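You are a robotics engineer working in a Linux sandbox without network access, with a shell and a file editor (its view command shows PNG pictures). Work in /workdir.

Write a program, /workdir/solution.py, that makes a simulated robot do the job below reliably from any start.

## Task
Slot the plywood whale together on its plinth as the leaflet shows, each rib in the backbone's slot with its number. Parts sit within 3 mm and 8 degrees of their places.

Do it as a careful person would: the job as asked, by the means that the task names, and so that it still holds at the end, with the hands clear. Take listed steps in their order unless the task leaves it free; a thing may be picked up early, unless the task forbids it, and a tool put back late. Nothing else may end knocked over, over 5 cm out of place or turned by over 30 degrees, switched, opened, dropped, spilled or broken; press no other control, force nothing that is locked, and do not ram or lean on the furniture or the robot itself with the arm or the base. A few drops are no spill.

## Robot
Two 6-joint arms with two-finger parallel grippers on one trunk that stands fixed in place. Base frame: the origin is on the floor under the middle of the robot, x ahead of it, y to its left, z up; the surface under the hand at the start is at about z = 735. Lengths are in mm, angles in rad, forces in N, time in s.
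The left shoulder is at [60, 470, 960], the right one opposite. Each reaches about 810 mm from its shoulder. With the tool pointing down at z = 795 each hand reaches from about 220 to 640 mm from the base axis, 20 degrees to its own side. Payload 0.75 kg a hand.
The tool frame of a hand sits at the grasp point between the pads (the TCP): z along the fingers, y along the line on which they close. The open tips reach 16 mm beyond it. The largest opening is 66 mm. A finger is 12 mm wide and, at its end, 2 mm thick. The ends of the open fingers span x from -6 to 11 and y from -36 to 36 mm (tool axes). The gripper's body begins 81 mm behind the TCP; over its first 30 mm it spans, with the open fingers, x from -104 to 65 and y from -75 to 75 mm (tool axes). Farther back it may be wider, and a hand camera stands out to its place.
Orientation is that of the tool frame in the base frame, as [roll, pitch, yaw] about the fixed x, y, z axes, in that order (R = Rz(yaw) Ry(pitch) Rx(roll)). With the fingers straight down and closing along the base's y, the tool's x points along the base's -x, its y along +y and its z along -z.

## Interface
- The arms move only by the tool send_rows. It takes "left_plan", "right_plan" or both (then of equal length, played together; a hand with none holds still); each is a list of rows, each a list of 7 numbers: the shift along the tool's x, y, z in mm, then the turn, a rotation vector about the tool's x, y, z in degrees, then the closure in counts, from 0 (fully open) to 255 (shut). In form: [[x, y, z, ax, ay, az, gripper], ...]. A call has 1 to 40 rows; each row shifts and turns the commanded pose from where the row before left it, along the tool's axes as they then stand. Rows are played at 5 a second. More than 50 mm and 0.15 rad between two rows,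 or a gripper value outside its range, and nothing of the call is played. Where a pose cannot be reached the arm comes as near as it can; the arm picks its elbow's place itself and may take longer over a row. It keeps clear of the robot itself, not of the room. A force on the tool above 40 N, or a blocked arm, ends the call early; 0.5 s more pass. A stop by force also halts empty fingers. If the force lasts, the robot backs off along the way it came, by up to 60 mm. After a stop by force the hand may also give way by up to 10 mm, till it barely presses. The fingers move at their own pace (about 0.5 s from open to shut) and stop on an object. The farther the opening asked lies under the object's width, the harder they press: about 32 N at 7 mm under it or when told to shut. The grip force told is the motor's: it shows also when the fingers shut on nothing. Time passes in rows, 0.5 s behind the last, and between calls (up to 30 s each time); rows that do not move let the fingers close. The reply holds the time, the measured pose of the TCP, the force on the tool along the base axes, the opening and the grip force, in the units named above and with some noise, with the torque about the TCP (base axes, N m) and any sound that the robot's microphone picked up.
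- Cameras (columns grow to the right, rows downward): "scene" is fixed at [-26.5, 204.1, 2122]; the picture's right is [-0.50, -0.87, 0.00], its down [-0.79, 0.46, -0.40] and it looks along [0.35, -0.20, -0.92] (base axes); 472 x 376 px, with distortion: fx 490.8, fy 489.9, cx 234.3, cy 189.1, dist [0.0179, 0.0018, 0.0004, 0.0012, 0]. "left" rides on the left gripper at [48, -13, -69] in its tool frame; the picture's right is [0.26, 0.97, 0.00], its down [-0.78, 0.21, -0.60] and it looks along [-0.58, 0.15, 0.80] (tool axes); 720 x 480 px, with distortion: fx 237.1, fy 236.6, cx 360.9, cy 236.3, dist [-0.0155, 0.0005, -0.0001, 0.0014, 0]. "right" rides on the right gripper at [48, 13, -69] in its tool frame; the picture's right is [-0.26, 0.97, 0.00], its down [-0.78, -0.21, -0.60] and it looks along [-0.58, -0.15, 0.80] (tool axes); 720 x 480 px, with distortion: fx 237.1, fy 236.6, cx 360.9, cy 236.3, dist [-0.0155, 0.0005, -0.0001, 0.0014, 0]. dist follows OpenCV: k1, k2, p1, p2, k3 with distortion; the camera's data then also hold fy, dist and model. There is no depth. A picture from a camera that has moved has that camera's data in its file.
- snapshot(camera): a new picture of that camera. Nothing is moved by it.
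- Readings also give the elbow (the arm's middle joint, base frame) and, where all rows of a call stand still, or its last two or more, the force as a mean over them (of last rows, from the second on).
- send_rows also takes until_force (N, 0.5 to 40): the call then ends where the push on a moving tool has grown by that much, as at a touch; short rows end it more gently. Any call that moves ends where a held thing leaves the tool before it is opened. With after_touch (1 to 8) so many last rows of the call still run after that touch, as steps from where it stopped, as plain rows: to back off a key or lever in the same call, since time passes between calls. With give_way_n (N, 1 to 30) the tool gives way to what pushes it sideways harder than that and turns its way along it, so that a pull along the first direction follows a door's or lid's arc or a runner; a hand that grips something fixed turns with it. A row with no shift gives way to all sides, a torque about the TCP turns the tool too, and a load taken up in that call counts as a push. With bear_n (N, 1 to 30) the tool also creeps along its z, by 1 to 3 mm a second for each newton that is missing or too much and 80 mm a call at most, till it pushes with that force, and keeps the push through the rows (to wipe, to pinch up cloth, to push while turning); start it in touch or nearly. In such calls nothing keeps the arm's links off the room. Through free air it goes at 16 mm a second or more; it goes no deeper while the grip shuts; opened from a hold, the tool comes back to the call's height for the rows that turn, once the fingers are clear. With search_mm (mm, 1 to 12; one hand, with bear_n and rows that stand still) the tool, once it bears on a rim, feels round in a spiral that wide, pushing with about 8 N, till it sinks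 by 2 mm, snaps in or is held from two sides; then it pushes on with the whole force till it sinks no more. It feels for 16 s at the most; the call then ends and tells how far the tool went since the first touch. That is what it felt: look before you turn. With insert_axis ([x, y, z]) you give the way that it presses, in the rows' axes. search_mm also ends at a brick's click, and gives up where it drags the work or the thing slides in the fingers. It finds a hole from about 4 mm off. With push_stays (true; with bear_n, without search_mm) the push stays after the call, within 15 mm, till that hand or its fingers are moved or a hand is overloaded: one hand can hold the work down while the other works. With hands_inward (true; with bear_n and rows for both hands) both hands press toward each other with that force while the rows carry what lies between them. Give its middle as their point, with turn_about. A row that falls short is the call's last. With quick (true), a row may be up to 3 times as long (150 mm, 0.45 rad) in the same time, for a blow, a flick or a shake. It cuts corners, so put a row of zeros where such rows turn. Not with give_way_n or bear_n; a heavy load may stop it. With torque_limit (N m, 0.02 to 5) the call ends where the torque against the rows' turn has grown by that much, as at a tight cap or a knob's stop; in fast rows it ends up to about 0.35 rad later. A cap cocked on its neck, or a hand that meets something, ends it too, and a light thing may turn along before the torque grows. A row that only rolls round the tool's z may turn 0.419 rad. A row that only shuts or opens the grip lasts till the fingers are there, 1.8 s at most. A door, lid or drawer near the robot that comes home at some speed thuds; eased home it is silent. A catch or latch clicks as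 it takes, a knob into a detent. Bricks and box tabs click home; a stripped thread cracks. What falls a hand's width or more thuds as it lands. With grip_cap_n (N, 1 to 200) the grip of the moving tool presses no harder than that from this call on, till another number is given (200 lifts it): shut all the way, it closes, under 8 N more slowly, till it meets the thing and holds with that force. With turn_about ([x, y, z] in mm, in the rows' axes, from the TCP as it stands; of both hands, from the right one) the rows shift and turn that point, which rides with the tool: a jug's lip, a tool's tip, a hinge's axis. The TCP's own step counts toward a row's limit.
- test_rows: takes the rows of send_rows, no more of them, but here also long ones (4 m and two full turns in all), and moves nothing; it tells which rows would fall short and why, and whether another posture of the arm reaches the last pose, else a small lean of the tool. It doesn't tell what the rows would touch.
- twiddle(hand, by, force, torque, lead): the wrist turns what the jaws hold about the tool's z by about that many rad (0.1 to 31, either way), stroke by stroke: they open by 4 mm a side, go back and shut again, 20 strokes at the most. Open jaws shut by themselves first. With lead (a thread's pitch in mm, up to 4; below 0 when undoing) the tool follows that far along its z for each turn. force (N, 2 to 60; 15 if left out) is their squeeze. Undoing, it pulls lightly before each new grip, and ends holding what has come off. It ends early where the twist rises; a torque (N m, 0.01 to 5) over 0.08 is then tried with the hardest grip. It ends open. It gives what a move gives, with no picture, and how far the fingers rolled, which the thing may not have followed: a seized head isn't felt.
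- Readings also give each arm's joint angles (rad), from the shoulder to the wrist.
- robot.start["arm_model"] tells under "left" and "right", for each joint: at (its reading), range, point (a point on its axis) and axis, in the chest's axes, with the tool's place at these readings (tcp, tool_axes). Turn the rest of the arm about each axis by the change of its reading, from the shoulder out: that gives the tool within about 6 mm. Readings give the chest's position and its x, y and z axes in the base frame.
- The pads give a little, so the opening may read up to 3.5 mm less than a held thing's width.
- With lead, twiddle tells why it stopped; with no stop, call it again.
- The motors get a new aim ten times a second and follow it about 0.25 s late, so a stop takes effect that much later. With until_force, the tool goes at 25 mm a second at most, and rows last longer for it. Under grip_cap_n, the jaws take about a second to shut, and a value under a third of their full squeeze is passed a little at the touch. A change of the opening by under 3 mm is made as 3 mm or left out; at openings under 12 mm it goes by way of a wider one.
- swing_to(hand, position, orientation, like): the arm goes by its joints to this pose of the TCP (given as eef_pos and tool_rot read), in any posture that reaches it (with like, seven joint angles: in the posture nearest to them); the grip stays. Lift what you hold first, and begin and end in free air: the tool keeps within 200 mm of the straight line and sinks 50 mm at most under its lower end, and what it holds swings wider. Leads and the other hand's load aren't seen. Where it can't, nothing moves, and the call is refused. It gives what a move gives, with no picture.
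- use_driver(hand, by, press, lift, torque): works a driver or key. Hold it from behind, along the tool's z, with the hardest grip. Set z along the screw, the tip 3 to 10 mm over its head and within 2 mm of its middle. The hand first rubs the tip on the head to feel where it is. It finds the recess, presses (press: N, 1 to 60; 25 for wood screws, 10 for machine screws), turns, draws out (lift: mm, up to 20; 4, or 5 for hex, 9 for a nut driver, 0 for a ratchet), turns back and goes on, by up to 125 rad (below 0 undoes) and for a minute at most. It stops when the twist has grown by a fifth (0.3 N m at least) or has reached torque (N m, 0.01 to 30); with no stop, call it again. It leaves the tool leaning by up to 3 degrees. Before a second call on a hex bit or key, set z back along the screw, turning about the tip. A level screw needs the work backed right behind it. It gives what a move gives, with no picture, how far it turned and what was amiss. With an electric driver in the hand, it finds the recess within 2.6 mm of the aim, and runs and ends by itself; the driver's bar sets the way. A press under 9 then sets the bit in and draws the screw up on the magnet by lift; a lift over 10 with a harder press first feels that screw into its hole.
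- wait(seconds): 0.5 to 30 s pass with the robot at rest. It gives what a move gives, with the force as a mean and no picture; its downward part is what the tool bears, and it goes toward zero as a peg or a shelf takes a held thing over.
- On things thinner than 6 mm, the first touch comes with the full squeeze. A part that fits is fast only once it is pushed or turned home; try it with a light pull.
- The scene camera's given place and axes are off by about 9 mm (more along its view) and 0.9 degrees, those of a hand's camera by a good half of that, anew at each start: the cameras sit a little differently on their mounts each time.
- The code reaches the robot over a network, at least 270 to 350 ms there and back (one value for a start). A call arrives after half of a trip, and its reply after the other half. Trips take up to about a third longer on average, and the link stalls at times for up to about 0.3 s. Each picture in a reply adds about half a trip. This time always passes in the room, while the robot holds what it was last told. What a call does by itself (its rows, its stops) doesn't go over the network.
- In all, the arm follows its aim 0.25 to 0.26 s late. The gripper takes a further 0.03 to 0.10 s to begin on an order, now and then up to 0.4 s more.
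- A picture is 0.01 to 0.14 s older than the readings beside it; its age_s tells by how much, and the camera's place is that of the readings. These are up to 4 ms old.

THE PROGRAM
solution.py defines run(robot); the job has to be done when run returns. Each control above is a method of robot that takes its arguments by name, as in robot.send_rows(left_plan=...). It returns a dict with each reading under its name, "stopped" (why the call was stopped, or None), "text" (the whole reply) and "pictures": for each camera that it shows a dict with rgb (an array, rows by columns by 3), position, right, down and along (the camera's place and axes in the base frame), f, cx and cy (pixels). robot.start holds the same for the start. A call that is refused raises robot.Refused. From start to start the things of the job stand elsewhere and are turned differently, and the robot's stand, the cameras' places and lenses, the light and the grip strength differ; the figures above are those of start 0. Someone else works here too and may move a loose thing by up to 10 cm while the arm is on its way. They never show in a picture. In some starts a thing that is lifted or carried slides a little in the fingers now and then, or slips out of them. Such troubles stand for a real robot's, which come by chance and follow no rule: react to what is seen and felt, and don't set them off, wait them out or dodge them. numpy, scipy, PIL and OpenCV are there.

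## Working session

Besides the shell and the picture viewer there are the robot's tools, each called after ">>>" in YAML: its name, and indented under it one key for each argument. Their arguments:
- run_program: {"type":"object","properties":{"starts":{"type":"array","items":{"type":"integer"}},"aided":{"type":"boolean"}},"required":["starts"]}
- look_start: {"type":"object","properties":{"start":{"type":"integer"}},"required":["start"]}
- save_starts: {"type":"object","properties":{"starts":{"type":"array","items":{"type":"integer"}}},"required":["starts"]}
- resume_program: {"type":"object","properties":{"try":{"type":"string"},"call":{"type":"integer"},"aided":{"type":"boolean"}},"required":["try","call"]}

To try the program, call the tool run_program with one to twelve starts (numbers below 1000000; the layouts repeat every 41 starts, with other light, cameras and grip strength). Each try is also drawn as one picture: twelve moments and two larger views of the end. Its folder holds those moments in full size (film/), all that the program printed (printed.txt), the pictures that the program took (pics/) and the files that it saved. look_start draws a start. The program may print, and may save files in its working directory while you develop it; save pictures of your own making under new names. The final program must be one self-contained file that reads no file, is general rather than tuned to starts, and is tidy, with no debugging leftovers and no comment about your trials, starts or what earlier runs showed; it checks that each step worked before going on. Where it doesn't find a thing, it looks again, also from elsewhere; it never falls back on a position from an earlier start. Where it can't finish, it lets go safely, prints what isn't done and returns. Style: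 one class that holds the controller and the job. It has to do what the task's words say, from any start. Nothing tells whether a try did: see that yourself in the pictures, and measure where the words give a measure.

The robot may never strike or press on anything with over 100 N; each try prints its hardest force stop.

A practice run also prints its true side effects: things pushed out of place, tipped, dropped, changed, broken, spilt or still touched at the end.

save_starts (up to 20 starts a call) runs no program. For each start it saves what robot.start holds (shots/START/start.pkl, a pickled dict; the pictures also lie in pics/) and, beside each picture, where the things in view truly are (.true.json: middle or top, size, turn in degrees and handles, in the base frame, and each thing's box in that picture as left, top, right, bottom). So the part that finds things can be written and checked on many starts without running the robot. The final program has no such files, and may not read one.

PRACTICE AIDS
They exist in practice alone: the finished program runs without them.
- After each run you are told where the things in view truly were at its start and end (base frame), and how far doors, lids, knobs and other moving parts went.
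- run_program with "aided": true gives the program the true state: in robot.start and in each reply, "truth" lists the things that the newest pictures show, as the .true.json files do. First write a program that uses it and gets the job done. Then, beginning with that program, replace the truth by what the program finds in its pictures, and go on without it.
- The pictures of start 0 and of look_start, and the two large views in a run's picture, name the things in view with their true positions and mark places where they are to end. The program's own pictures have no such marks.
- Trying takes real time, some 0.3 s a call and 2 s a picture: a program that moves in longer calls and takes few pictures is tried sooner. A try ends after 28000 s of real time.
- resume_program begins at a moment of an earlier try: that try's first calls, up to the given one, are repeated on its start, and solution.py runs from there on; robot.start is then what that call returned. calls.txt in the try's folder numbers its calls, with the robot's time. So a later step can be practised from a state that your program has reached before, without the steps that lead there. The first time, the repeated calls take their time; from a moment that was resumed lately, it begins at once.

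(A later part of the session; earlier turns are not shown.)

```bash
cd /workdir && cat src/d_core.py
```

```text
# ---------------------------------------------------------------- the controller and the job

HANDS = ("left", "right")
SIDE = {"left": 1, "right": -1}
OTHER = {"left": "right", "right": "left"}
GRIP_COUNTS = ((0, 8.0, 18.9, 34.9, 49.9, 65.9), (255, 225, 180, 120, 60, 0))
FRICTION = np.array([0.003, 0.012, 0.006, 0.002, 0.002, 0.002])
SHOULDER = np.eye(6)[1]
UP = np.array([0.0, 0.0, 1.0])
HAND_OVER_COST = 8.0

# What stands on the table: about where (seen from the plinth), how far from there (mm) and how much turned (degrees).
STATIONS = {"plinth": (None, 220, 25), "rest": ((20, 135), 100, 20), "block": ((70, -140), 150, 40),
            "left rack": ((-370, 50), 170, 40), "right rack": ((380, 50), 170, 40)}


class Trouble(Exception):
    """A step did not work out."""


class Lost(Trouble):
    """A thing is not where it was last seen."""


class WhaleBuilder:
    """Keeps one estimate of where the hands, the cameras and all the things truly are, and builds by it.

    Each of them is a node with a place in its parent's frame. All their errors share one
    covariance, and every picture narrows it.
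    """

    def __init__(self, robot):
        self.robot = robot
        self.nodes, self.arms, self.covariance = {}, {}, np.zeros((0, 0))
        start = robot.start
        chest = pose(start["chest position"], np.transpose(start["chest axes"]))
        for hand in HANDS:
            reading = self.reading_in(start, hand)
            arm = self.arms[hand] = arm_geometry(start["arm_model"][hand], chest)
            arm.command, arm.reading, arm.grip, arm.grasp = reading, reading, 0, None
            arm.friction, arm.sag, arm.trend = FRICTION, np.zeros(6), np.zeros(6)
            self.add_node(hand, None, reading, ARM_ERRORS)
            self.add_node(hand + " camera", hand, inv(reading) @ make_view(start["pictures"][hand]).pose,
                          spread((4, 4, 6), 0.5))
        self.add_node("scene camera", None, make_view(start["pictures"]["scene"]).pose, spread((9, 9, 15), 0.9))
        self.add_node("trunk", None, chest, np.zeros(6))
        self.take_readings(start)

    # ------------------------------------------------------------ where things are

    def add_node(self, name, parent, place, sigma):
        first = len(self.covariance)
        self.covariance = block_diag(self.covariance, np.diag(sigma ** 2))
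        self.nodes[name] = Record(parent=parent, place=place, basis=np.eye(6),
                                  errors=np.zeros(len(sigma)), span=slice(first, first + len(sigma)))

    def where(self, name):
        node = self.nodes[name]
        return self.where(node.parent) @ node.place if node.parent else node.place

    def slopes(self, name):
        """How a node twists, in the base frame, with each of the errors."""
        node = self.nodes[name]
        slopes = self.slopes(node.parent) if node.parent else np.zeros((6, len(self.covariance)))
        slopes[:, node.span] += adjoint(self.where(name)) @ node.basis
        return slopes

    def family(self, name):
        """A node and all that rides on it."""
        return [name] + [member for child, node in self.nodes.items() if node.parent == name
                         for member in self.family(child)]

    def correct(self, errors):
        for node in self.nodes.values():
            node.errors = node.errors + errors[node.span]
            node.place = node.place @ twist(node.basis @ errors[node.span])
        for hand, arm in self.arms.items():
            self.nodes[hand].place = self.tool_for(hand, arm.reading)

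    def loosen(self, name, sigma, about=np.eye(4)):
        """Allows that a node has twisted by about sigma, about a frame given in its own."""
        first, root = self.nodes[name].span.start, adjoint(about) * sigma
        self.covariance[first:first + 6, first:first + 6] += root @ root.T

    def attach(self, name, parent, place, sigma, about=np.eye(4)):
        node = self.nodes[name]
        node.parent, node.place = parent, place
        self.covariance[node.span] = self.covariance[:, node.span] = 0
        self.loosen(name, sigma, about)

    def remember(self):
        return self.covariance.copy(), {name: Record(**vars(node)) for name, node in self.nodes.items()}

    def recall(self, memory):
        self.covariance = memory[0].copy()
        self.nodes = {name: Record(**vars(node)) for name, node in memory[1].items()}

    @staticmethod
    def reading_in(reply, hand):
        return pose(reply[hand + "_eef_pos"], Rotation.from_euler("xyz", reply[hand + "_tool_rot"]).as_matrix())

    def take_readings(self, reply):
        for hand, arm in self.arms.items():
            reading, node = self.reading_in(reply, hand), self.nodes[hand]
            self.loosen(hand, spread(0.5, 0.2) * np.sqrt(min(apart(arm.reading, reading) / 150, 1)))
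            arm.reading, arm.opening = reading, reply[hand + "_opening"]
            node.place, node.basis = true_tool(arm, reading, node.errors)

    def tool_for(self, hand, reading):
        return true_tool(self.arms[hand], reading, self.nodes[hand].errors)[0]

    def reading_for(self, hand, tool):
        """What the arm reads when its tool is truly at this pose."""
        reading = tool
        for _ in range(3):
            reading = reading @ inv(self.tool_for(hand, reading)) @ tool
        return reading

    # ------------------------------------------------------------ looking

    def picture(self, camera):
        view = make_view(self.robot.snapshot(camera=camera)["pictures"][camera])
        view.eye = camera + " camera"
        return view

    def bodies(self, view, wanted):
        """All that may show in a view, as (name of its node, mesh, pose)."""
        bodies = [(name, SHAPES[name], self.where(name)) for name in self.nodes if name in SHAPES and name != "leaflet"]
        for hand, arm in self.arms.items():
            own = view.eye in self.family(hand)
            solids = jaws(arm.opening, hand in wanted) if own else hand_solids(arm.opening)
            bodies += [(hand, shape, self.where(hand) @ place) for shape, place in solids]
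        return bodies

    def register(self, view, wanted):
        """Corrects the estimate by the edges of the wanted things; tells how many of each one's were met."""
        def relative(name, place):
            return adjoint(inv(place)) @ (self.slopes(name) - self.slopes(view.eye))

        scale = np.array([1, 1, 1, 60, 60, 60])[:, None]
        seen = np.vstack([scale * relative(name, self.where(name)) for name in wanted])
        variances, directions = np.linalg.eigh(seen @ self.covariance @ seen.T)
        free = variances > 0.02 ** 2
        gain = self.covariance @ seen.T @ directions[:, free] / np.sqrt(variances[free])
        state, reach = np.zeros(free.sum()), 60
        while True:
            bodies, eye = self.bodies(view, wanted), inv(self.where(view.eye))
            chosen = [k for k, body in enumerate(bodies) if body[0] in wanted]
            samples = refine(view, [(shape, eye @ place) for _, shape, place in bodies], chosen,
                             {k: relative(bodies[k][0], bodies[k][2]) @ gain for k in chosen}, state, reach)
            self.correct(gain @ (samples.state - state))
            if samples.reach <= 3:
                break
            state, reach = samples.state, 12 if samples.reach > 20 else 6 if samples.reach > 7 else 3
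        self.covariance -= gain @ (np.eye(len(state)) - np.linalg.inv(samples.info)) @ gain.T
        samples.names = np.array([body[0] for body in bodies])[samples.body]
        return samples

    def search(self, view, name, span, angles):
        """Finds a thing on the table within span of its estimate, by how it looks from above."""
        eye, start, score = self.where(view.eye), self.where(name), 0
        bodies = [(SHAPES[member], self.where(member)) for member in self.family(name)]
        points = np.vstack([apply(inv(level(start, 0)) @ place, shape.points) for shape, place in bodies])
        middle = level(start, 0) @ move(*(points[:, :2].min(0) + points[:, :2].max(0)) / 2, np.median(points[:, 2]))
        cell = max(1.5, np.linalg.norm(middle[:3, 3] - eye[:3, 3]) / view.focal[0])
        shift = np.eye(4)
        for span, angles in ((span, angles), (15, np.arange(-6, 6.1, 1.5))):
            score, step = best_match(view, eye, [(shape, shift @ place) for shape, place in bodies],
                                     shift @ middle, span, angles, cell)
            shift = step @ shift
        return score, shift @ start

    def observe(self, name, eye, place, sigma):
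        """Takes in that a thing looks to lie at this place on the table from this camera."""
        rows = [0, 1, 5]
        for _ in range(2):
            now = self.where(name)
            seen = (adjoint(inv(now)) @ (self.slopes(name) - self.slopes(eye)))[rows]
            gain = self.covariance @ seen.T @ np.linalg.inv(seen @ self.covariance @ seen.T + np.diag(sigma[rows] ** 2))
            relative = inv(self.where(eye)) @ place
            self.correct(gain @ untwist(inv(now) @ place)[rows])
            place = self.where(eye) @ relative
        self.covariance -= gain @ seen @ self.covariance

    # ------------------------------------------------------------ moving

    def play(self, hand, commands, opening=None, pace=30.0, still=2):
        """Sends the commanded pose through these poses, by at most `pace` mm a row."""
        arm, poses = self.arms[hand], []
        if opening is not None:
            arm.grip = int(round(np.interp(opening, *GRIP_COUNTS)))
        last = arm.command
        for goal in commands:
            step = untwist(inv(last) @ goal)
            count = int(np.ceil(max(np.linalg.norm(step[:3]) / pace, np.linalg.norm(step[3:]) / min(0.13, pace / 100))))
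            poses += [between(last, goal, (k + 1) / count) for k in range(count)]
            arm.trend = np.clip(arm.trend + (joints_for(arm, goal) - joints_for(arm, last)) / arm.friction, -1, 1)
            last = goal
        poses += [last] * still
        for first in range(0, len(poses), 40):
            rows = []
            for goal in poses[first:first + 40]:
                step = untwist(inv(arm.command) @ goal)
                shift, degrees = step[:3].round(1), np.degrees(step[3:]).round(2)
                rows.append([*shift.tolist(), *degrees.tolist(), arm.grip])
                arm.command = arm.command @ twist(np.r_[shift, np.radians(degrees)])
            reply = self.robot.send_rows(**{hand + "_plan": rows})
            self.take_readings(reply)
            if reply["stopped"] or "out of reach" in reply["text"]:
                arm.command = arm.reading
                raise Trouble(f"the {hand} arm stopped short")

    def lag(self, hand):
        arm = self.arms[hand]
        return joints_for(arm, arm.reading) - joints_for(arm, arm.command)

    def drive(self, hand, change, pace=10.0, free=True):
        """Turns the joints by these angles, commanding each as far beyond as its sag and its friction ask.

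        In free air, what each joint then lacks corrects those two.
        """
        arm = self.arms[hand]
        way = np.sign(change) * (abs(change) > 0.0008)
        turning = way * arm.trend < 0.5
        expected = np.where(way, arm.sag - way * arm.friction, self.lag(hand) + 0.25 * arm.trend * arm.friction)
        command = joints_for(arm, arm.reading) + change * abs(way) - expected
        path = [command]
        if abs(command - joints_for(arm, arm.command))[1] < 0.005:
            path.insert(0, command - SHOULDER * np.copysign(0.007, way[1] or arm.trend[1]))
        self.play(hand, [tool_at(arm, joints) for joints in path], pace=pace)
        if free:
            miss = (self.lag(hand) - expected) * abs(way)
            arm.sag = arm.sag + miss * np.where(turning, 0.35, 0.5)
            arm.friction = np.clip(arm.friction - 0.2 * miss * way * turning, FRICTION / 2, FRICTION * 2)

    def change_for(self, hand, tool):
        arm = self.arms[hand]
        return joints_for(arm, self.reading_for(hand, tool)) - joints_for(arm, arm.reading)

    def levers(self, hand, focus):
        """How a frame that rides on the tool twists with each joint."""
        return adjoint(inv(focus)) @ self.nodes[hand].basis[:, 12:18]

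    def steer(self, hand, focus, goal, way, free=True):
        """Takes a frame that rides on the tool to a goal near by, exactly across `way` and fairly so along it.

        A joint rests where its jerk, the worse when it turns back, would do more harm than its turn does good.
        """
        arm, along = self.arms[hand], goal[:3, :3].T @ way
        levers = block_diag((np.eye(3) - 0.6 * np.outer(along, along)) / 0.4, np.eye(3) / 0.008) @ self.levers(hand, focus)
        wanted = levers @ self.change_for(hand, goal @ inv(focus))
        choices = []
        for used in product((0, 1), repeat=6):
            change = np.linalg.lstsq(levers * used, wanted, rcond=1e-9)[0] * used
            jerk = (0.0011 + 0.14 * arm.friction * (1 - np.sign(change) * arm.trend)) * used
            choices.append((((levers @ change - wanted) ** 2).sum() + ((levers * jerk) ** 2).sum(), change))
        self.drive(hand, min(choices, key=lambda choice: choice[0])[1], free=free)

    def advance(self, hand, focus, goal, way, stride=4.0, free=True):
        """Takes a frame that rides on the tool along `way` to its goal, stride by stride; tells whether it got there."""
        def left():
            return (goal[:3, 3] - (self.where(hand) @ focus)[:3, 3]) @ way

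        count = int(np.ceil(max(left(), 0.1) / stride))
        for back in np.linspace(left(), 0, count + 1)[1:]:
            self.steer(hand, focus, move(*(-min(back, left()) * way)) @ goal, way, free)
            if left() - back > 4 + stride / 2:
                return False
        return True

    def enter(self, hand, focus, goal, beyond=0.0, free=True):
        """Lowers a frame that rides on the tool through its goal by the shoulder alone, so that no other joint jerks.

        First the wrist is trimmed till the shoulder's arc leads there.
        """
        used = [1, 3, 4]
        for trial in range(12):
            levers = self.levers(hand, focus)[:3]
            change = np.zeros(6)
            change[used] = np.linalg.solve(levers[:, used], (inv(self.where(hand) @ focus) @ goal)[:3, 3])
            trim = change * (abs(change) * np.linalg.norm(levers, axis=0) > 0.45 + trial / 20) * (1 - SHOULDER)
            if not trim.any():
                break
            self.drive(hand, trim, free=free)
        self.drive(hand, (change + beyond / np.linalg.norm(levers[:, 1])) * SHOULDER, free=False)

    def relax(self, hand):
        """Takes back what the arm presses with."""
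        arm = self.arms[hand]
        self.play(hand, [tool_at(arm, joints_for(arm, arm.reading) - arm.sag)], pace=10)

    def back_off(self, hand, way, careful, farther=0.0):
        """Draws the hand out along `way`, in small strides for the first stretch."""
        start = self.where(hand)
        self.advance(hand, PAD, move(*(careful * way)) @ start @ PAD, way, 5, False)
        if farther:
            goal = raised(self.arms[hand], move(*((careful + farther) * way)) @ start, 0)
            self.drive(hand, self.change_for(hand, goal), 15)

    def margin(self, hand, tool):
        return reach_margin(self.arms[hand], self.reading_for(hand, tool))

    def obstacles(self, hand, ignore=()):
        """What a hand may run into: points all over the things, and the big convex things."""
        names = [name for name in self.nodes if name in SHAPES and name not in [*ignore, *self.family(hand)]]
        points = [apply(self.where(name), SKIN_POINTS[name]) for name in names]
        other = OTHER[hand]
        if other not in ignore:
            points.append(apply(self.where(other), hand_points(self.arms[other].opening)))
        return np.vstack(points), [(SHAPES[name], self.where(name)) for name in names if name in CONVEX]

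    def load(self, hand):
        """The hand's solids, and boxes round what it holds."""
        return hand_solids(self.arms[hand].opening) + [(bounding_box(SHAPES[name]), self.nodes[name].place)
                                                       for name in self.family(hand) if name in SHAPES]

    @staticmethod
    def clearance(solids, tool, obstacles):
        """How far solids that ride on the tool stay from the table and the obstacles."""
        points, convex = obstacles
        points = apply(inv(tool), points)
        own = np.vstack([apply(place, shape.points) for shape, place in solids])
        points = points[((points > own.min(0) - 40) & (points < own.max(0) + 40)).all(1)]
        corners = apply(tool, own)
        return min(40, corners[:, 2].min() - TABLE_TOP,
                   *[gap(shape, apply(inv(place), points)) for shape, place in solids],
                   *[gap(shape, apply(inv(place), corners)) for shape, place in convex])

    def travel(self, hand, tool, opening=None):
        """Goes to a pose in free air: up, over with all joints turning evenly, and down."""
        arm, solids, obstacles = self.arms[hand], self.load(hand), self.obstacles(hand)
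        ends = arm.command, self.reading_for(hand, tool)
        routes = []
        for height in (0, 30, 60, 100, 150, 220):
            top = min(end[2, 3] for end in ends) + height
            start, goal = [raised(arm, end, max(top - end[2, 3], 0)) for end in ends]
            first, last = joints_for(arm, start), joints_for(arm, goal)
            path = [between(ends[0], start, 0.5),
                    *[tool_at(arm, joints) for joints in np.linspace(first, last, int(abs(last - first).max() / 0.08) + 6)],
                    between(goal, ends[1], 0.5), ends[1]]
            room = min(self.clearance(solids, self.tool_for(hand, step), obstacles)
                       + max(0, 25 - min(apart(step, end) for end in ends) / 2) for step in path)
            routes.append((room, path))
            if room > 30:
                break
        room, path = max(routes, key=lambda route: route[0])
        if room < 15:
            raise Trouble(f"the {hand} hand finds no free way")
        self.play(hand, path, opening, 40)
        arm.sag = self.lag(hand) + arm.trend * arm.friction

    def calibrate_fingers(self, hand):
        """Finds how the camera sits by the fingers' outline against the room."""
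        self.travel(hand, facing((450, SIDE[hand] * 400, 1130), 0, pitch=50))
        for opening in (66, 19):
            self.play(hand, [], opening, still=4)
            self.register(self.picture(hand), [hand])
```

```bash
cd /workdir && cat src/e_plan.py src/f_job.py
```

```text
    # ------------------------------------------------------------ planning

    def seat(self, name):
        parent, place, _ = SEATS[name]
        return self.where(parent) @ place

    def home(self, name):
        """Where a part's seat is when all beneath it sits true."""
        return self.home(SEATS[name][0]) @ SEATS[name][1] if name in SEATS else self.where(name)

    def efforts(self, hand, name, grasps, place, lift, most_slack):
        """What it costs the hand to work with each grasp when the part is at this place; infinite where it cannot."""
        obstacles, costs = self.obstacles(hand, [name, OTHER[hand]]), np.full(len(grasps), np.inf)
        for k, grasp in enumerate(grasps):
            tool = place @ grasp.tool
            if tool[2, 2] > -0.2 or reach_margin(self.arms[hand], tool) < -30:
                continue
            reach = min(self.margin(hand, move(z=z) @ tool) for z in (0, lift))
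            if reach > 0:
                room = self.clearance(hand_solids(grasp.width + min(grasp.slack, most_slack)), tool, obstacles)
                if room > 1.5:
                    costs[k] = 12 / (reach + 2) + 6 / room
        return costs

    def meeting(self, grasps):
        """A place in the air where each hand can hold a part by its grasp, or None."""
        left, right = grasps["left"], grasps["right"]
        if left.tool[:3, 2] @ right.tool[:3, 2] > 0.35:
            return None
        for a, b in ((left, right), (right, left)):
            points = apply(inv(a.tool) @ b.tool, hand_points(b.width + min(b.slack, 12)))
            if any(gap(shape, apply(inv(place), points)) < 6 for shape, place in hand_solids(a.width + min(a.slack, 12))):
                return None
        directions = [right.tool[:3, 2] - left.tool[:3, 2], right.tool[:3, 2] + left.tool[:3, 2] + 1e-3 * left.tool[:3, 0]]
        middle, places = (left.tool[:3, 3] + right.tool[:3, 3]) / 2, []
        for pitch in (0, 25, 50, 75, 100):
            for skew in (0, -25, 25):
                aim = (turn("z", skew) @ turn("y", -pitch))[:3, :3]
                rotation = Rotation.align_vectors([aim[:, 1], -aim[:, 2]], directions, [np.inf, 1])[0].as_matrix()
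                place = pose((350 + pitch, 0, 960), rotation) @ move(*-middle)
                places.append((min(self.margin(hand, place @ grasps[hand].tool @ move(z=z))
                                   for hand in HANDS for z in (0, -60)), place))
        reach, place = max(places, key=lambda entry: entry[0])
        return place if reach > 8 else None

    def plan(self, name):
        """The cheapest chain of grasps that brings a part, from hand to hand, to its seat.

        Gives the chain as (hand, grasp, place of the hand-over), and how the part is turned in its seat.
        """
        grasps, holder, queue = GRASPS[name], self.nodes[name].parent, []
        if holder in HANDS:
            grasps = [Record(**{**vars(self.arms[holder].grasp), "tool": inv(self.nodes[name].place)}), *grasps]
            queue.append((0, 0, ((holder, 0),)))
        else:
            for hand in HANDS:
                for k, cost in enumerate(self.efforts(hand, name, grasps, self.where(name), 25, 16)):
                    if cost < np.inf:
                        heappush(queue, (0, cost + grasps[k].cost, ((hand, k),)))
        turns = [np.eye(4)] if name in ("backbone", "fluke", "name plate") else [np.eye(4), turn("z", 180)]
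        seating = {hand: np.array([self.efforts(hand, name, grasps, self.seat(name) @ turned, SEATS[name][2][0] + 8, 7)
                                   for turned in turns]) for hand in HANDS}
        best, reached = (np.inf, None), {}
        while queue and queue[0][0] < best[0]:
            _, cost, chain = heappop(queue)
            hand, k = chain[-1]
            if (hand, k) in reached:
                continue
            place = self.meeting({h: grasps[j] for h, j in chain[-2:]}) if len(chain) > 1 else np.eye(4)
            if place is None:
                continue
            reached[hand, k] = place
            best = min(best, (cost + seating[hand][:, k].min(), chain), key=lambda entry: entry[0])
            for j, onward in enumerate(seating[OTHER[hand]].min(0)):
                total = cost + HAND_OVER_COST + grasps[j].cost
                if len(chain) < 4 and total < best[0]:
                    heappush(queue, (total + min(onward, HAND_OVER_COST), total, (*chain, (OTHER[hand], j))))
        if best[1] is None:
            raise Trouble(f"no hand can bring the {name} to its seat")
        hand, k = best[1][-1]
        self.plan_cost = best[0]
        return [(h, grasps[j], reached[h, j]) for h, j in best[1]], turns[seating[hand][:, k].argmin()]
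    # ------------------------------------------------------------ finding the kit

    @staticmethod
    def play_of(name):
        """How loosely a part sits in a slot."""
        if name == "fluke":
            return spread((1, 0.3, 1), (0.5, 2, 0.5))
        if name == "backbone":
            return spread((1, 0.2, 0.3), (0.7, 0.15, 0.15))
        return spread((0.3, 0.15, 0.2), (0.7, 0.4, 0.25))

    def station(self, name):
        parent = self.nodes[name].parent
        return self.station(parent) if parent else name

    def shapes_on(self, name):
        return [member for member in self.family(name) if member in SHAPES]

    def allow_for(self, name, size):
        """Allows that a thing has been pushed over the table, or has slid in the fingers, by about `size` mm."""
        node = self.nodes[name]
        if node.parent in HANDS:
            self.loosen(name, spread((1, 0.05, 1), (0.2, 2, 0.2)) * size, inv(node.place) @ PAD)
        else:
            self.loosen(name, spread((1, 1, 0), (0, 0, 0.4)) * size)

    def look(self, hand, *stations):
        """Corrects the estimate by a picture from a hand; tries a wider fit where a thing is not met as expected."""
        things = [name for root in (*stations, hand) for name in (self.shapes_on(root)[:1])]
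        wanted = [name for thing in things for name in self.shapes_on(thing)]
        for name in wanted:
            if self.nodes[name].parent:
                self.loosen(name, spread(0.05, 0.05))

        def share(samples, thing):
            hits = samples.hit[np.isin(samples.names, self.shapes_on(thing))]
            return (hits.sum() + 4) / (len(hits) + 6)

        view, before = self.picture(hand), self.remember()
        best = self.register(view, wanted)
        for size in (3, 10):
            doubtful = [thing for thing in things if share(best, thing) < 0.55]
            if not doubtful:
                break
            kept = self.remember()
            self.recall(before)
            for thing in doubtful:
                self.allow_for(thing, size)
            again = self.register(view, wanted)
            if sum(share(again, thing) - share(best, thing) for thing in things) > 0.12:
                best = again
            else:
                self.recall(kept)
        for thing in things:
            if share(best, thing) < 0.35 and thing in stations:
                self.recall(before)
                raise Lost(thing)
        return best

    def park(self, hand):
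        tool = facing((300, SIDE[hand] * 560, 1000), 0)
        if apart(self.where(hand), tool) > 50:
            self.travel(hand, tool)

    def view_from(self, hand, target, distance, yaw, pitch):
        tools = [facing(target, distance, yaw, pitch + more) for more in (0, 10, -10, 20, -20, 30)]
        self.park(OTHER[hand])
        self.travel(hand, next((tool for tool in tools if self.margin(hand, tool) > 0), tools[0]), 66)

    def survey(self):
        """Finds the plinth, the racks and the rest of the kit from above, and then from near by."""
        for hand in HANDS:
            self.calibrate_fingers(hand)
            self.park(hand)
        view = self.picture("scene")
        for name, (guess, span, angle) in STATIONS.items():
            place = self.where("plinth") @ move(*guess) if guess else move(460, 20, TABLE_TOP) @ turn("z", -90)
            self.add_node(name, None, place, spread((span, span, 0), (0, 0, angle)))
            for part, (store, spot, _) in STORES.items():
                if store == name:
                    self.add_node(part, name, spot, self.play_of(part))
            score, place = self.search(view, name, span, np.arange(-angle, angle + 1, 5))
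            self.observe(name, view.eye, place, spread(4, 2))
            say('found', name, round(score, 2), deg(place))
        self.add_node("leaflet", None, self.where("rest") @ move(0, 28), np.zeros(6))
        for hand in HANDS:
            side = SIDE[hand]
            for distance, yaw, pitch in ((170, -30, 20), (130, -60, 15), (130, -90, 30), (130, 0, 30)):
                self.view_from(hand, apply(self.where("plinth"), (-side * 70, 0, 20)), distance, side * yaw, pitch)
                self.look(hand, "plinth")
            self.view_from(hand, apply(self.where(hand + " rack"), (0, 0, 30)), 170, 0, 5)
            self.look(hand, hand + " rack")

    # ------------------------------------------------------------ handling a part

    def holds(self, hand):
        arm = self.arms[hand]
        return arm.grasp is not None and -max(3, arm.grasp.width / 6) < arm.opening - arm.grasp.width < 3

    def roomy_opening(self, hand, name, grasp, tool):
        """An opening that leaves the fingers about as far from a part as from its neighbours."""
        obstacles = self.obstacles(hand, [name])
        extras = [extra for extra in (18, 14, 11, 8) if extra <= grasp.slack
                  and self.clearance(hand_solids(grasp.width + extra), tool, obstacles) > extra / 3]
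        return grasp.width + max(extras, default=min(grasp.slack, 7))

    def grip(self, hand, name, grasp, way):
        """Comes in along `way`, looking, and shuts the fingers on a part; checks that they have it."""
        def goal(back):
            return move(*(-back * way)) @ self.where(name) @ grasp.tool @ PAD

        arm, station = self.arms[hand], self.station(name)
        tight = grasp.slack < 8 and way[2] == -1
        for back, stride in ((30, 15), (17, 7), (0, 4) if tight else (5, 6)):
            self.look(hand, station)
            if not back:
                self.enter(hand, PAD, goal(10), 2)
            if not self.advance(hand, PAD, goal(back), way, stride, back > 10):
                raise Trouble(f"the fingers do not get to the {name}")
        if not tight:
            self.look(hand, station)
            if way[2] == -1:
                self.enter(hand, PAD, goal(0))
            else:
                self.advance(hand, PAD, goal(0), way, 3)
        say('   grip miss', deg(inv(goal(0)) @ self.where(hand) @ PAD))
        arm.grasp = grasp
        self.play(hand, [], 0, still=3)
        if not self.holds(hand):
            raise Trouble(f"the fingers have missed the {name}")
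        place = PAD @ twist(untwist(inv(self.where(hand) @ PAD) @ goal(0)) * (1, 0, 1, 0, 1, 0)) @ inv(grasp.tool @ PAD)
        sigma = spread((1, 0.25, 1), (0.6, 2, 0.5)) if grasp.width < 7 else spread((1, 0.7, 1), (2.5, 2, 2))
        self.attach(name, hand, place, sigma, inv(place) @ PAD)

    def let_go(self, hand, name, way):
        """Opens the fingers and draws the hand out along `way`."""
        arm = self.arms[hand]
        grasp, arm.grasp = arm.grasp, None
        self.relax(hand)
        self.play(hand, [], self.roomy_opening(hand, name, grasp, self.where(hand)), still=3)
        self.back_off(hand, way, 26, 45)

    def reach_for(self, hand, name, grasp):
        tool = self.where(name) @ grasp.tool
        self.park(OTHER[hand])
        self.travel(hand, raised(self.arms[hand], tool, 85), self.roomy_opening(hand, name, grasp, tool))
        self.grip(hand, name, grasp, -UP)

    def pick(self, hand, name, grasp):
        station = self.station(name)
        self.reach_for(hand, name, grasp)
        self.allow_for(station, 0.5)
        self.relax(hand)
        self.back_off(hand, UP, 8 + (SEATS[name][2][0] if station == "plinth" else STORES[name][2]), 50)
        self.check_load(hand, name, station)

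    def check_load(self, hand, name, *stations):
        if not self.holds(hand):
            raise Trouble(f"the {name} has slipped out of the fingers")
        self.look(hand, *stations)
        say('   in hand', deg(inv(PAD) @ self.nodes[name].place @ self.arms[hand].grasp.tool @ PAD))

    def hand_over(self, hand, name, grasp, place):
        """Passes a part to this hand from the other, at a place in the air."""
        giver = OTHER[hand]
        self.park(hand)
        self.travel(giver, place @ inv(self.nodes[name].place))
        self.check_load(giver, name)
        tool = self.where(name) @ grasp.tool
        self.travel(hand, tool @ move(z=-60), grasp.width + min(grasp.slack, 12))
        self.grip(hand, name, grasp, tool[:3, 2])
        self.let_go(giver, name, -self.where(giver)[:3, 2])
        self.park(giver)
        self.allow_for(name, 1)
        self.check_load(hand, name)

    def touched(self, name):
        """Allows for what a part in the fingers, and the work that it has met, may have given."""
        self.allow_for(name, 0.6)
        self.allow_for("plinth", 0.4)
        for member in ("backbone", *LEG_SLOTS):
            if self.nodes[member].parent == "plinth" and name not in ("name plate", *LEG_SLOTS) and "wave" not in name:
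                self.loosen(member, self.play_of(member))

    def lower(self, hand, name, turned):
        """Takes a held part through the mouths of its slots to just over its seat; tells whether it got there."""
        def goal(height):
            return move(z=height) @ self.seat(name) @ turned

        def down_to(height, stride, free=False):
            aim = goal(height) if height > gates[-1] else move(z=height) @ self.home(name) @ turned
            return self.advance(hand, self.nodes[name].place, aim, -UP, stride, free)

        def height_now():
            return self.where(name)[2, 3] - goal(0)[2, 3]

        gates = SEATS[name][2]
        for gate in gates:
            first = gate == gates[0]
            if not down_to(gate + 5, 6 if first else 4, first):
                return False
            self.check_load(hand, name, "plinth")
            say('   hover miss', deg(inv(goal(gate + 5)) @ self.where(name)))
            mouth = inv(self.where(name)) @ move(z=gates[0] - gate) @ self.where(name)
            self.enter(hand, self.nodes[name].place @ mouth, goal(gate - 1) @ mouth, 1.5, first)
            say('   entered miss', deg(inv(goal(gate - 2.5)) @ self.where(name)))
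            entered = down_to(max(gate - 8, 1), 3)
            self.touched(name)
            self.check_load(hand, name, "plinth")
            say('   inside miss', entered, deg(inv(goal(max(gate - 8, 1))) @ self.where(name)))
            if not entered or height_now() > gate - 3:
                return False
        down_to(0.3, 3.5)
        self.touched(name)
        self.check_load(hand, name, "plinth")
        say('   seated', deg(inv(goal(0)) @ self.where(name)))
        return height_now() < 4

    def set_in(self, hand, name, turned):
        """Lowers a part into its seat, anew each time that it catches, and lets go."""
        def goal(height):
            return move(z=height) @ self.seat(name) @ turned

        arm, (parent, spot, gates) = self.arms[hand], SEATS[name]
        self.park(OTHER[hand])
        self.travel(hand, raised(arm, goal(gates[0]) @ inv(self.nodes[name].place), 70))
        for _ in range(5):
            self.check_load(hand, name, "plinth")
            self.advance(hand, self.nodes[name].place, goal(gates[0] + 18), -UP, 14)
            self.check_load(hand, name, "plinth")
            if self.lower(hand, name, turned):
                break
            self.relax(hand)
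            self.back_off(hand, UP, goal(gates[0] + 8)[2, 3] - self.where(name)[2, 3], 20)
            self.touched(name)
        else:
            raise Trouble(f"the {name} does not go into its seat")
        self.attach(name, parent, spot @ turned, self.play_of(name) * 2)
        self.let_go(hand, name, UP)
        self.loosen(name, spread((0, 0, 2), (0, 1.5, 0)))
        self.look(hand, "plinth")
        say('   placed', deg(inv(spot @ turned) @ self.nodes[name].place), 'backbone', deg(inv(self.seat('backbone')) @ self.where('backbone')))

    def draw_in_plinth(self):
        """Slides the plinth a little toward the robot, by the name plate that stands in it."""
        name = "name plate"
        place = self.nodes[name].place
        costs = {hand: self.efforts(hand, name, GRASPS[name], self.where(name), 0, 8) for hand in HANDS}
        _, hand, k = min((cost + grasp.cost, hand, k) for hand in HANDS
                         for k, (cost, grasp) in enumerate(zip(costs[hand], GRASPS[name])))
        self.reach_for(hand, name, GRASPS[name][k])
        self.attach(name, "plinth", place, self.play_of(name))
        start, inward = self.where(hand), -self.where("plinth")[:3, 1]
        for stride in range(1, 6):
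            self.drive(hand, self.change_for(hand, move(*(inward * 5 * stride)) @ start), free=False)
        self.relax(hand)
        self.nodes["plinth"].place = move(*(self.where(hand) - start)[:2, 3]) @ self.where("plinth")
        self.allow_for("plinth", 5)
        self.let_go(hand, name, UP)
        self.look(hand, "plinth")

    def install(self, name):
        try:
            chain, turned = self.plan(name)
        except Trouble:
            self.draw_in_plinth()
            chain, turned = self.plan(name)
        say('=====', name, [(h, deg(g.tool @ PAD), g.width) for h, g, _ in chain])
        if self.nodes[name].parent not in HANDS:
            self.pick(chain[0][0], name, chain[0][1])
        for hand, grasp, place in chain[1:]:
            self.hand_over(hand, name, grasp, place)
        self.set_in(chain[-1][0], name, turned)

    def build(self):
        self.survey()
        for name in SEATS:
            self.install(name)
        for hand in HANDS:
            self.park(hand)


def run(robot):
    WhaleBuilder(robot).build()
```

```bash
cd /workdir && cat src/x_log.py st.py lg.sh vw.py ed.py build.sh; ls runs | tail -20; ls runs/019_start8 | head -30; grep -n "def drive" -A 50 runs/018_start0/solution.py
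```

```text
import pickle, os, re, traceback
np.set_printoptions(precision=2, suppress=True, linewidth=250)
def say(*a): print(*a, file=open('log.txt', 'a'))
def deg(p): t = untwist(p); return np.r_[t[:3], np.degrees(t[3:])]
class Dev(WhaleBuilder):
    n = 0
    def picture(self, camera, tag=''):
        v = super().picture(camera); v.n = self.n; self.n += 1; v.tag = tag; self.last_view = v
        self.dump(v); return v
    def dump(self, v):
        d = dict(vars(v)); d['rgb'] = cv2.imencode('.png', v.rgb.astype('u1'))[1]
        d['where'] = {n: self.where(n) for n in self.nodes}; d['opening'] = {h: a.opening for h, a in self.arms.items()}
        pickle.dump(d, open(f'view_{v.n:03d}.pkl', 'wb'))
    def register(self, view, wanted):
        view.before = getattr(view, 'before', None) or (self.remember(), {h: Record(**vars(a)) for h, a in self.arms.items()}, list(wanted))
        before = {n: inv(self.where(view.eye)) @ self.where(n) for n in wanted}
        s = super().register(view, wanted)
        say('  reg', view.n, view.eye, ' '.join(f'{n.replace(" ", "")}:{s.hit[s.names == n].sum()}/{(s.names == n).sum()}' for n in wanted if (s.names == n).any()),
            'moved', deg(inv(before[wanted[0]]) @ inv(self.where(view.eye)) @ self.where(wanted[0])))
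        return s
    def look(self, *a, **k):
        try: return super().look(*a, **k)
        finally: self.dump(self.last_view)
    def drive(self, hand, change, pace=10.0, free=True):
        arm = self.arms[hand]; j0, tr = joints_for(arm, arm.reading), arm.trend
        super().drive(hand, change, pace, free)
        print(hand, int(free), *np.round(1000 * change, 1), *np.round(1000 * (joints_for(arm, arm.reading) - j0), 1), *np.round(tr, 2), file=open('drive.txt', 'a'))
    def steer(self, hand, focus, goal, way, free=True):
        super().steer(hand, focus, goal, way, free)
        e = self.where(hand) @ focus
        print(hand, int(free), *way.round(1), *(e - goal)[:3, 3].round(2), *np.degrees(rotvec(e @ inv(goal))).round(2), file=open('steer.txt', 'a'))
    def take_readings(self, reply):
        self.reply = reply; super().take_readings(reply)
    def play(self, hand, commands, *a, **k):
        try: super().play(hand, commands, *a, **k)
        finally:
            r = self.reply; arm = self.arms[hand]
            say(hand[0], 't', r['t'], 'at', np.round(self.where(hand)[:3, 3], 1), 'lag', np.round(1000 * (joints_for(arm, arm.reading) - joints_for(arm, arm.command))).astype(int),
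                'F', r[hand + '_wrist_force'], 'op', arm.opening, r['stopped'] or '', [l[:200] for l in r['text'].split('\n') if not re.match('(t:|left_|right_|left joints allow|right joints allow|chest|stops so|hardest|stopped|truth)', l)] or '')
def _trace(name):
    def f(self, *a, **k):
        say(' >', name, *[x for x in a if isinstance(x, (str, int, float)) and not isinstance(x, bool)])
        try: return getattr(WhaleBuilder, name)(self, *a, **k)
        except Trouble as e:
            if not getattr(e, 'said', 0): say('!! TROUBLE in', name, type(e).__name__, e); e.said = 1
            raise
    setattr(Dev, name, f)
for _n in 'enter advance back_off travel grip let_go pick hand_over set_in install draw_in_plinth'.split(): _trace(_n)
def run(robot):
    b = Dev(robot)
    try: b.build()
    except Exception as e:
        say(traceback.format_exc()); print('EXC', repr(e))
        for c in ('scene', 'left', 'right'): b.picture(c)
import sys,glob,numpy as np
np.set_printoptions(precision=2,suppress=True,linewidth=170)
for d in sorted(glob.glob(f'runs/{sys.argv[1]}_*')):
    try: S=np.array([[float(x) for x in l.split()[1:]] for l in open(d+'/steer.txt')])
    except Exception: continue
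    for w in (-1,1):
        k=S[:,3]==w
        if k.any(): print(d,'down' if w<0 else 'up  ',k.sum(),'rms',np.sqrt((S[k,4:]**2).mean(0)),'p95',np.percentile(abs(S[k,4:7]),95,0),'max',abs(S[k,4:7]).max(0))
D=np.array([[float(x) for x in l.split()[1:]] for f in glob.glob(f'runs/{sys.argv[1]}_*/drive.txt') for l in open(f)])
for j in range(6):
    c,a,t=D[:,1+j],D[:,7+j],D[:,13+j]; out=[]
    for nm,k in (('rest',abs(c)<.8),('cont',(abs(c)>.8)&(np.sign(c)*t>.9)),('half',(abs(c)>.8)&(abs(t)<=.9)),('rev',(abs(c)>.8)&(np.sign(c)*t<-.9))):
        k=k&(abs(c)<40); e=(a-c*(abs(c)>.8))[k]*np.where(abs(c)>.8,np.sign(c),np.sign(t))[k]; out.append(f'{nm} n={k.sum()} {e.mean():.1f}±{e.std():.1f}')
    print('J%d'%(j+1),' | '.join(out))
#!/bin/bash
# lg.sh RUN FROM TO : log between two patterns, compact
awk "/$2/{p=1} p&&/$3/&&!/$2/{exit} p" /workdir/runs/$1/log.txt | sed -E 's/ +/ /g' | cut -c1-${4:-190}
"""python vw.py RUN N N N ... : model edges over dumped views -> v/w.png"""
from dev import *
def over(v,zoom=1,only=None,plain=False):
    eye=inv(v.where[v.eye]); names=[n for n in v.where if n in SHAPES and n not in('leaflet','trunk')]
    bodies=[(SHAPES[n],eye@v.where[n]) for n in names]; k=len(bodies)
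    for h in HANDS: bodies+=[(s,eye@v.where[h]@p) for s,p in (jaws(v.opening[h]) if h in v.eye else hand_solids(v.opening[h]))]
    s=edge_samples(v,bodies,range(k),3)
    if plain: s.pixel=s.pixel[:0]
    im=draw(v,s,zoom,flip='scene' not in v.eye); cv2.putText(im,str(v.n),(6,22),0,.7,(255,255,0),2); return im
if __name__=='__main__':
    a=sys.argv[2:]; z=1
    if a[0][0]=='z': z=float(a.pop(0)[1:])
    ims=[over(LV(sys.argv[1],int(n.rstrip('p'))),z,plain=n.endswith('p')) for n in a]
    h,w=max(i.shape[0] for i in ims),max(i.shape[1] for i in ims)
    ims=[cv2.copyMakeBorder(i,0,h-i.shape[0],0,w-i.shape[1],0) for i in ims]
    save('w',tile(ims,min(len(ims),2)))
def sub(f,a,b,n=1):
    f='/workdir/src/'+f; s=open(f).read(); assert s.count(a)>=1,(f,a); open(f,'w').write(s.replace(a,b) if n==0 else s.replace(a,b,n))
def cut(f,a,b,new):
    f='/workdir/src/'+f; s=open(f).read(); i=s.index(a); j=s.index(b,i+1) if b else len(s); open(f,'w').write(s[:i]+new+s[j:])
#!/bin/bash
cd /workdir; cat src/[a-w]_*.py > solution.py; for f in "$@"; do cat $f >> solution.py; done; python -c "import ast;ast.parse(open('solution.py').read())"
011_start8
012_start3
013_start0
013_start2
013_start8
014_start2
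014_start8
015_start2
015_start8
016_start8
017_start8
018_start0
018_start2
018_start8
019_start12
019_start2
019_start3
019_start4
019_start7
019_start8
calls.txt
drive.txt
film
film.png
log.txt
pics
printed.txt
solution.py
steer.txt
view_000.pkl
view_001.pkl
view_002.pkl
view_003.pkl
view_004.pkl
view_005.pkl
view_006.pkl
view_007.pkl
view_008.pkl
view_009.pkl
view_010.pkl
view_011.pkl
view_012.pkl
view_013.pkl
view_014.pkl
view_015.pkl
view_016.pkl
view_017.pkl
view_018.pkl
view_019.pkl
view_020.pkl
961:    def drive(self, hand, change, pace=10.0, free=True):
962-        """Turns the joints by these angles, commanding each as far beyond as its sag and its friction ask.
963-
964-        In free air, what each joint then lacks corrects those two.
965-        """
966-        arm = self.arms[hand]
967-        way = np.sign(change) * (abs(change) > 0.0008)
968-        turning = way * arm.trend < 0.8
969-        expected = np.where(way, arm.sag - way * arm.friction, self.lag(hand))
970-        command = joints_for(arm, arm.reading) + change * abs(way) - expected
971-        path = [command]
972-        if abs(command - joints_for(arm, arm.command))[1] < 0.005:
973-            path.insert(0, command - SHOULDER * np.copysign(0.007, way[1] or arm.trend[1]))
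974-        self.play(hand, [tool_at(arm, joints) for joints in path], pace=pace)
975-        if free:
976-            miss = (self.lag(hand) - expected) * abs(way)
977-            arm.sag = arm.sag + miss * np.where(turning, 0.35, 0.5)
978-            arm.friction = np.clip(arm.friction - 0.2 * miss * way * turning, FRICTION / 2, FRICTION * 2)
979-
980-    def steer(self, hand, tool, pace=10.0, free=True):
981-        """Moves to a true pose near by."""
982-        arm = self.arms[hand]
983-        self.drive(hand, joints_for(arm, self.reading_for(hand, tool)) - joints_for(arm, arm.reading), pace, free)
984-
985-    def advance(self, hand, focus, goal, way, stride=4.0, free=True):
986-        """Takes a frame that rides on the tool along `way` to its goal, stride by stride; tells whether it got there."""
987-        def left():
988-            return (goal[:3, 3] - (self.where(hand) @ focus)[:3, 3]) @ way
989-
990-        count = int(np.ceil(max(left(), 0.1) / stride))
991-        for back in np.linspace(left(), 0, count + 1)[1:]:
992-            self.steer(hand, move(*(-back * way)) @ goal @ inv(focus), free=free)
993-            if left() - back > 4 + stride / 2:
994-                return False
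995-        return True
996-
997-    def enter(self, hand, focus, goal, beyond=0.0, free=True):
998-        """Lowers a frame that rides on the tool through its goal by the shoulder alone, so that no other joint jerks.
999-
1000-        First the wrist is trimmed till the shoulder's arc leads there.
1001-        """
1002-        used = [1, 3, 4]
1003-        for _ in range(12):
1004-            levers = (adjoint(inv(focus)) @ self.nodes[hand].basis[:, 12:18])[:3]
1005-            change = np.zeros(6)
1006-            change[used] = np.linalg.solve(levers[:, used], (inv(self.where(hand) @ focus) @ goal)[:3, 3])
1007-            trim = change * (abs(change) * np.linalg.norm(levers, axis=0) > 0.45) * (1 - SHOULDER)
1008-            if not trim.any():
1009-                break
1010-            self.drive(hand, trim, free=free)
1011-        self.drive(hand, (change + beyond / np.linalg.norm(levers[:, 1])) * SHOULDER, free=False)
```

```bash
cd /workdir && export OMP_NUM_THREADS=1; sed -n 100,110p runs/019_start8/calls.txt | cut -c1-300; ls runs/018_start0 | grep -v view; python st.py 019; cat fake.py | head -80
```

```text
100 220.2 s send_rows
101 221.8 s send_rows
102 222.2 s snapshot
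103 223.9 s send_rows
104 225.4 s send_rows
105 225.7 s snapshot
106 227.7 s send_rows
107 229.4 s send_rows
108 230.9 s send_rows
109 232.6 s send_rows
110 234.2 s send_rows
calls.txt
film
film.png
log.txt
pics
printed.txt
solution.py
runs/019_start12 down 44 rms [2.02 1.7  3.09 0.63 0.43 0.44] p95 [4.85 3.51 6.55] max [5.71 3.81 7.86]
runs/019_start12 up   11 rms [0.93 0.77 2.27 0.32 0.29 0.28] p95 [1.51 1.35 4.54] max [1.99 1.45 5.28]
runs/019_start2 down 209 rms [1.16 1.09 1.78 0.42 0.46 0.31] p95 [2.51 2.29 3.99] max [4.56 4.67 8.6 ]
runs/019_start2 up   91 rms [1.31 1.35 3.28 0.38 0.45 0.21] p95 [2.78 2.96 7.44] max [ 4.84  4.71 11.23]
runs/019_start4 down 280 rms [1.18 0.9  2.62 0.38 0.57 0.24] p95 [2.26 1.67 5.49] max [ 4.43  4.42 13.16]
runs/019_start4 up   114 rms [1.24 1.02 3.2  0.34 0.55 0.25] p95 [2.53 1.93 6.8 ] max [ 4.84  3.37 10.77]
runs/019_start7 down 132 rms [0.87 0.65 1.4  0.36 0.36 0.22] p95 [1.69 1.24 2.82] max [3.79 2.03 7.23]
runs/019_start7 up   62 rms [1.19 0.9  3.86 0.3  0.42 0.22] p95 [2.1  1.76 6.18] max [2.47 2.4  7.5 ]
runs/019_start8 down 543 rms [0.97 0.96 1.88 0.43 0.48 0.2 ] p95 [1.78 2.1  3.77] max [4.49 3.4  8.34]
runs/019_start8 up   223 rms [1.01 1.11 2.48 0.41 0.41 0.15] p95 [1.86 2.12 5.49] max [4.46 5.4  7.85]
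J1 rest n=2266 -0.1±0.8 | cont n=70 -2.8±4.1 | half n=86 -1.2±3.7 | rev n=1 1.7±0.0
J2 rest n=835 0.2±1.3 | cont n=1131 -1.1±4.2 | half n=340 -2.0±5.4 | rev n=22 1.4±4.9
J3 rest n=1696 0.1±3.0 | cont n=377 0.4±6.5 | half n=206 -0.3±7.9 | rev n=16 1.7±9.9
J4 rest n=954 0.5±2.9 | cont n=687 -0.1±4.7 | half n=450 -0.4±4.1 | rev n=279 -0.1±4.5
J5 rest n=391 1.0±3.9 | cont n=1255 0.3±4.5 | half n=304 -0.4±4.6 | rev n=223 -0.1±4.7
J6 rest n=1004 0.3±4.3 | cont n=727 -0.6±5.2 | half n=381 -0.2±4.6 | rev n=231 -0.8±4.9
"""Offline smoke test: a robot that follows its rows exactly and returns the start pictures."""
import pickle,sys,os,numpy as np
from scipy.spatial.transform import Rotation as R
os.makedirs('/tmp/fk',exist_ok=True); os.chdir('/tmp/fk'); os.system('rm -f /tmp/fk/*')
st=pickle.load(open(f'/workdir/shots/{sys.argv[1]}/start.pkl','rb'))
import json; st['truth']=json.load(open(f'/workdir/shots/{sys.argv[1]}/pics/000_scene.true.json'))['things']
class Robot:
    Refused=Exception; start=st
    def __init__(s): s.r=dict(st); s.r.update(stopped=None,text='')
    def send_rows(s,left_plan=None,right_plan=None,**k):
        for h,pl in(('left',left_plan),('right',right_plan)):
            for row in pl or []:
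                assert np.linalg.norm(row[:3])<=50 and np.linalg.norm(row[3:6])<=8.59 and len(pl)<=40
                Q=R.from_euler('xyz',s.r[h+'_tool_rot']); s.r[h+'_eef_pos']=s.r[h+'_eef_pos']+Q.apply(row[:3]); s.r[h+'_tool_rot']=(Q*R.from_rotvec(row[3:6],degrees=True)).as_euler('xyz')
        return dict(s.r)
    def snapshot(s,camera): return dict(pictures={camera:st['pictures'][camera]})
g={}; exec(compile(open('/workdir/solution.py').read(),'/workdir/solution.py','exec'),g); g['run'](Robot())
```

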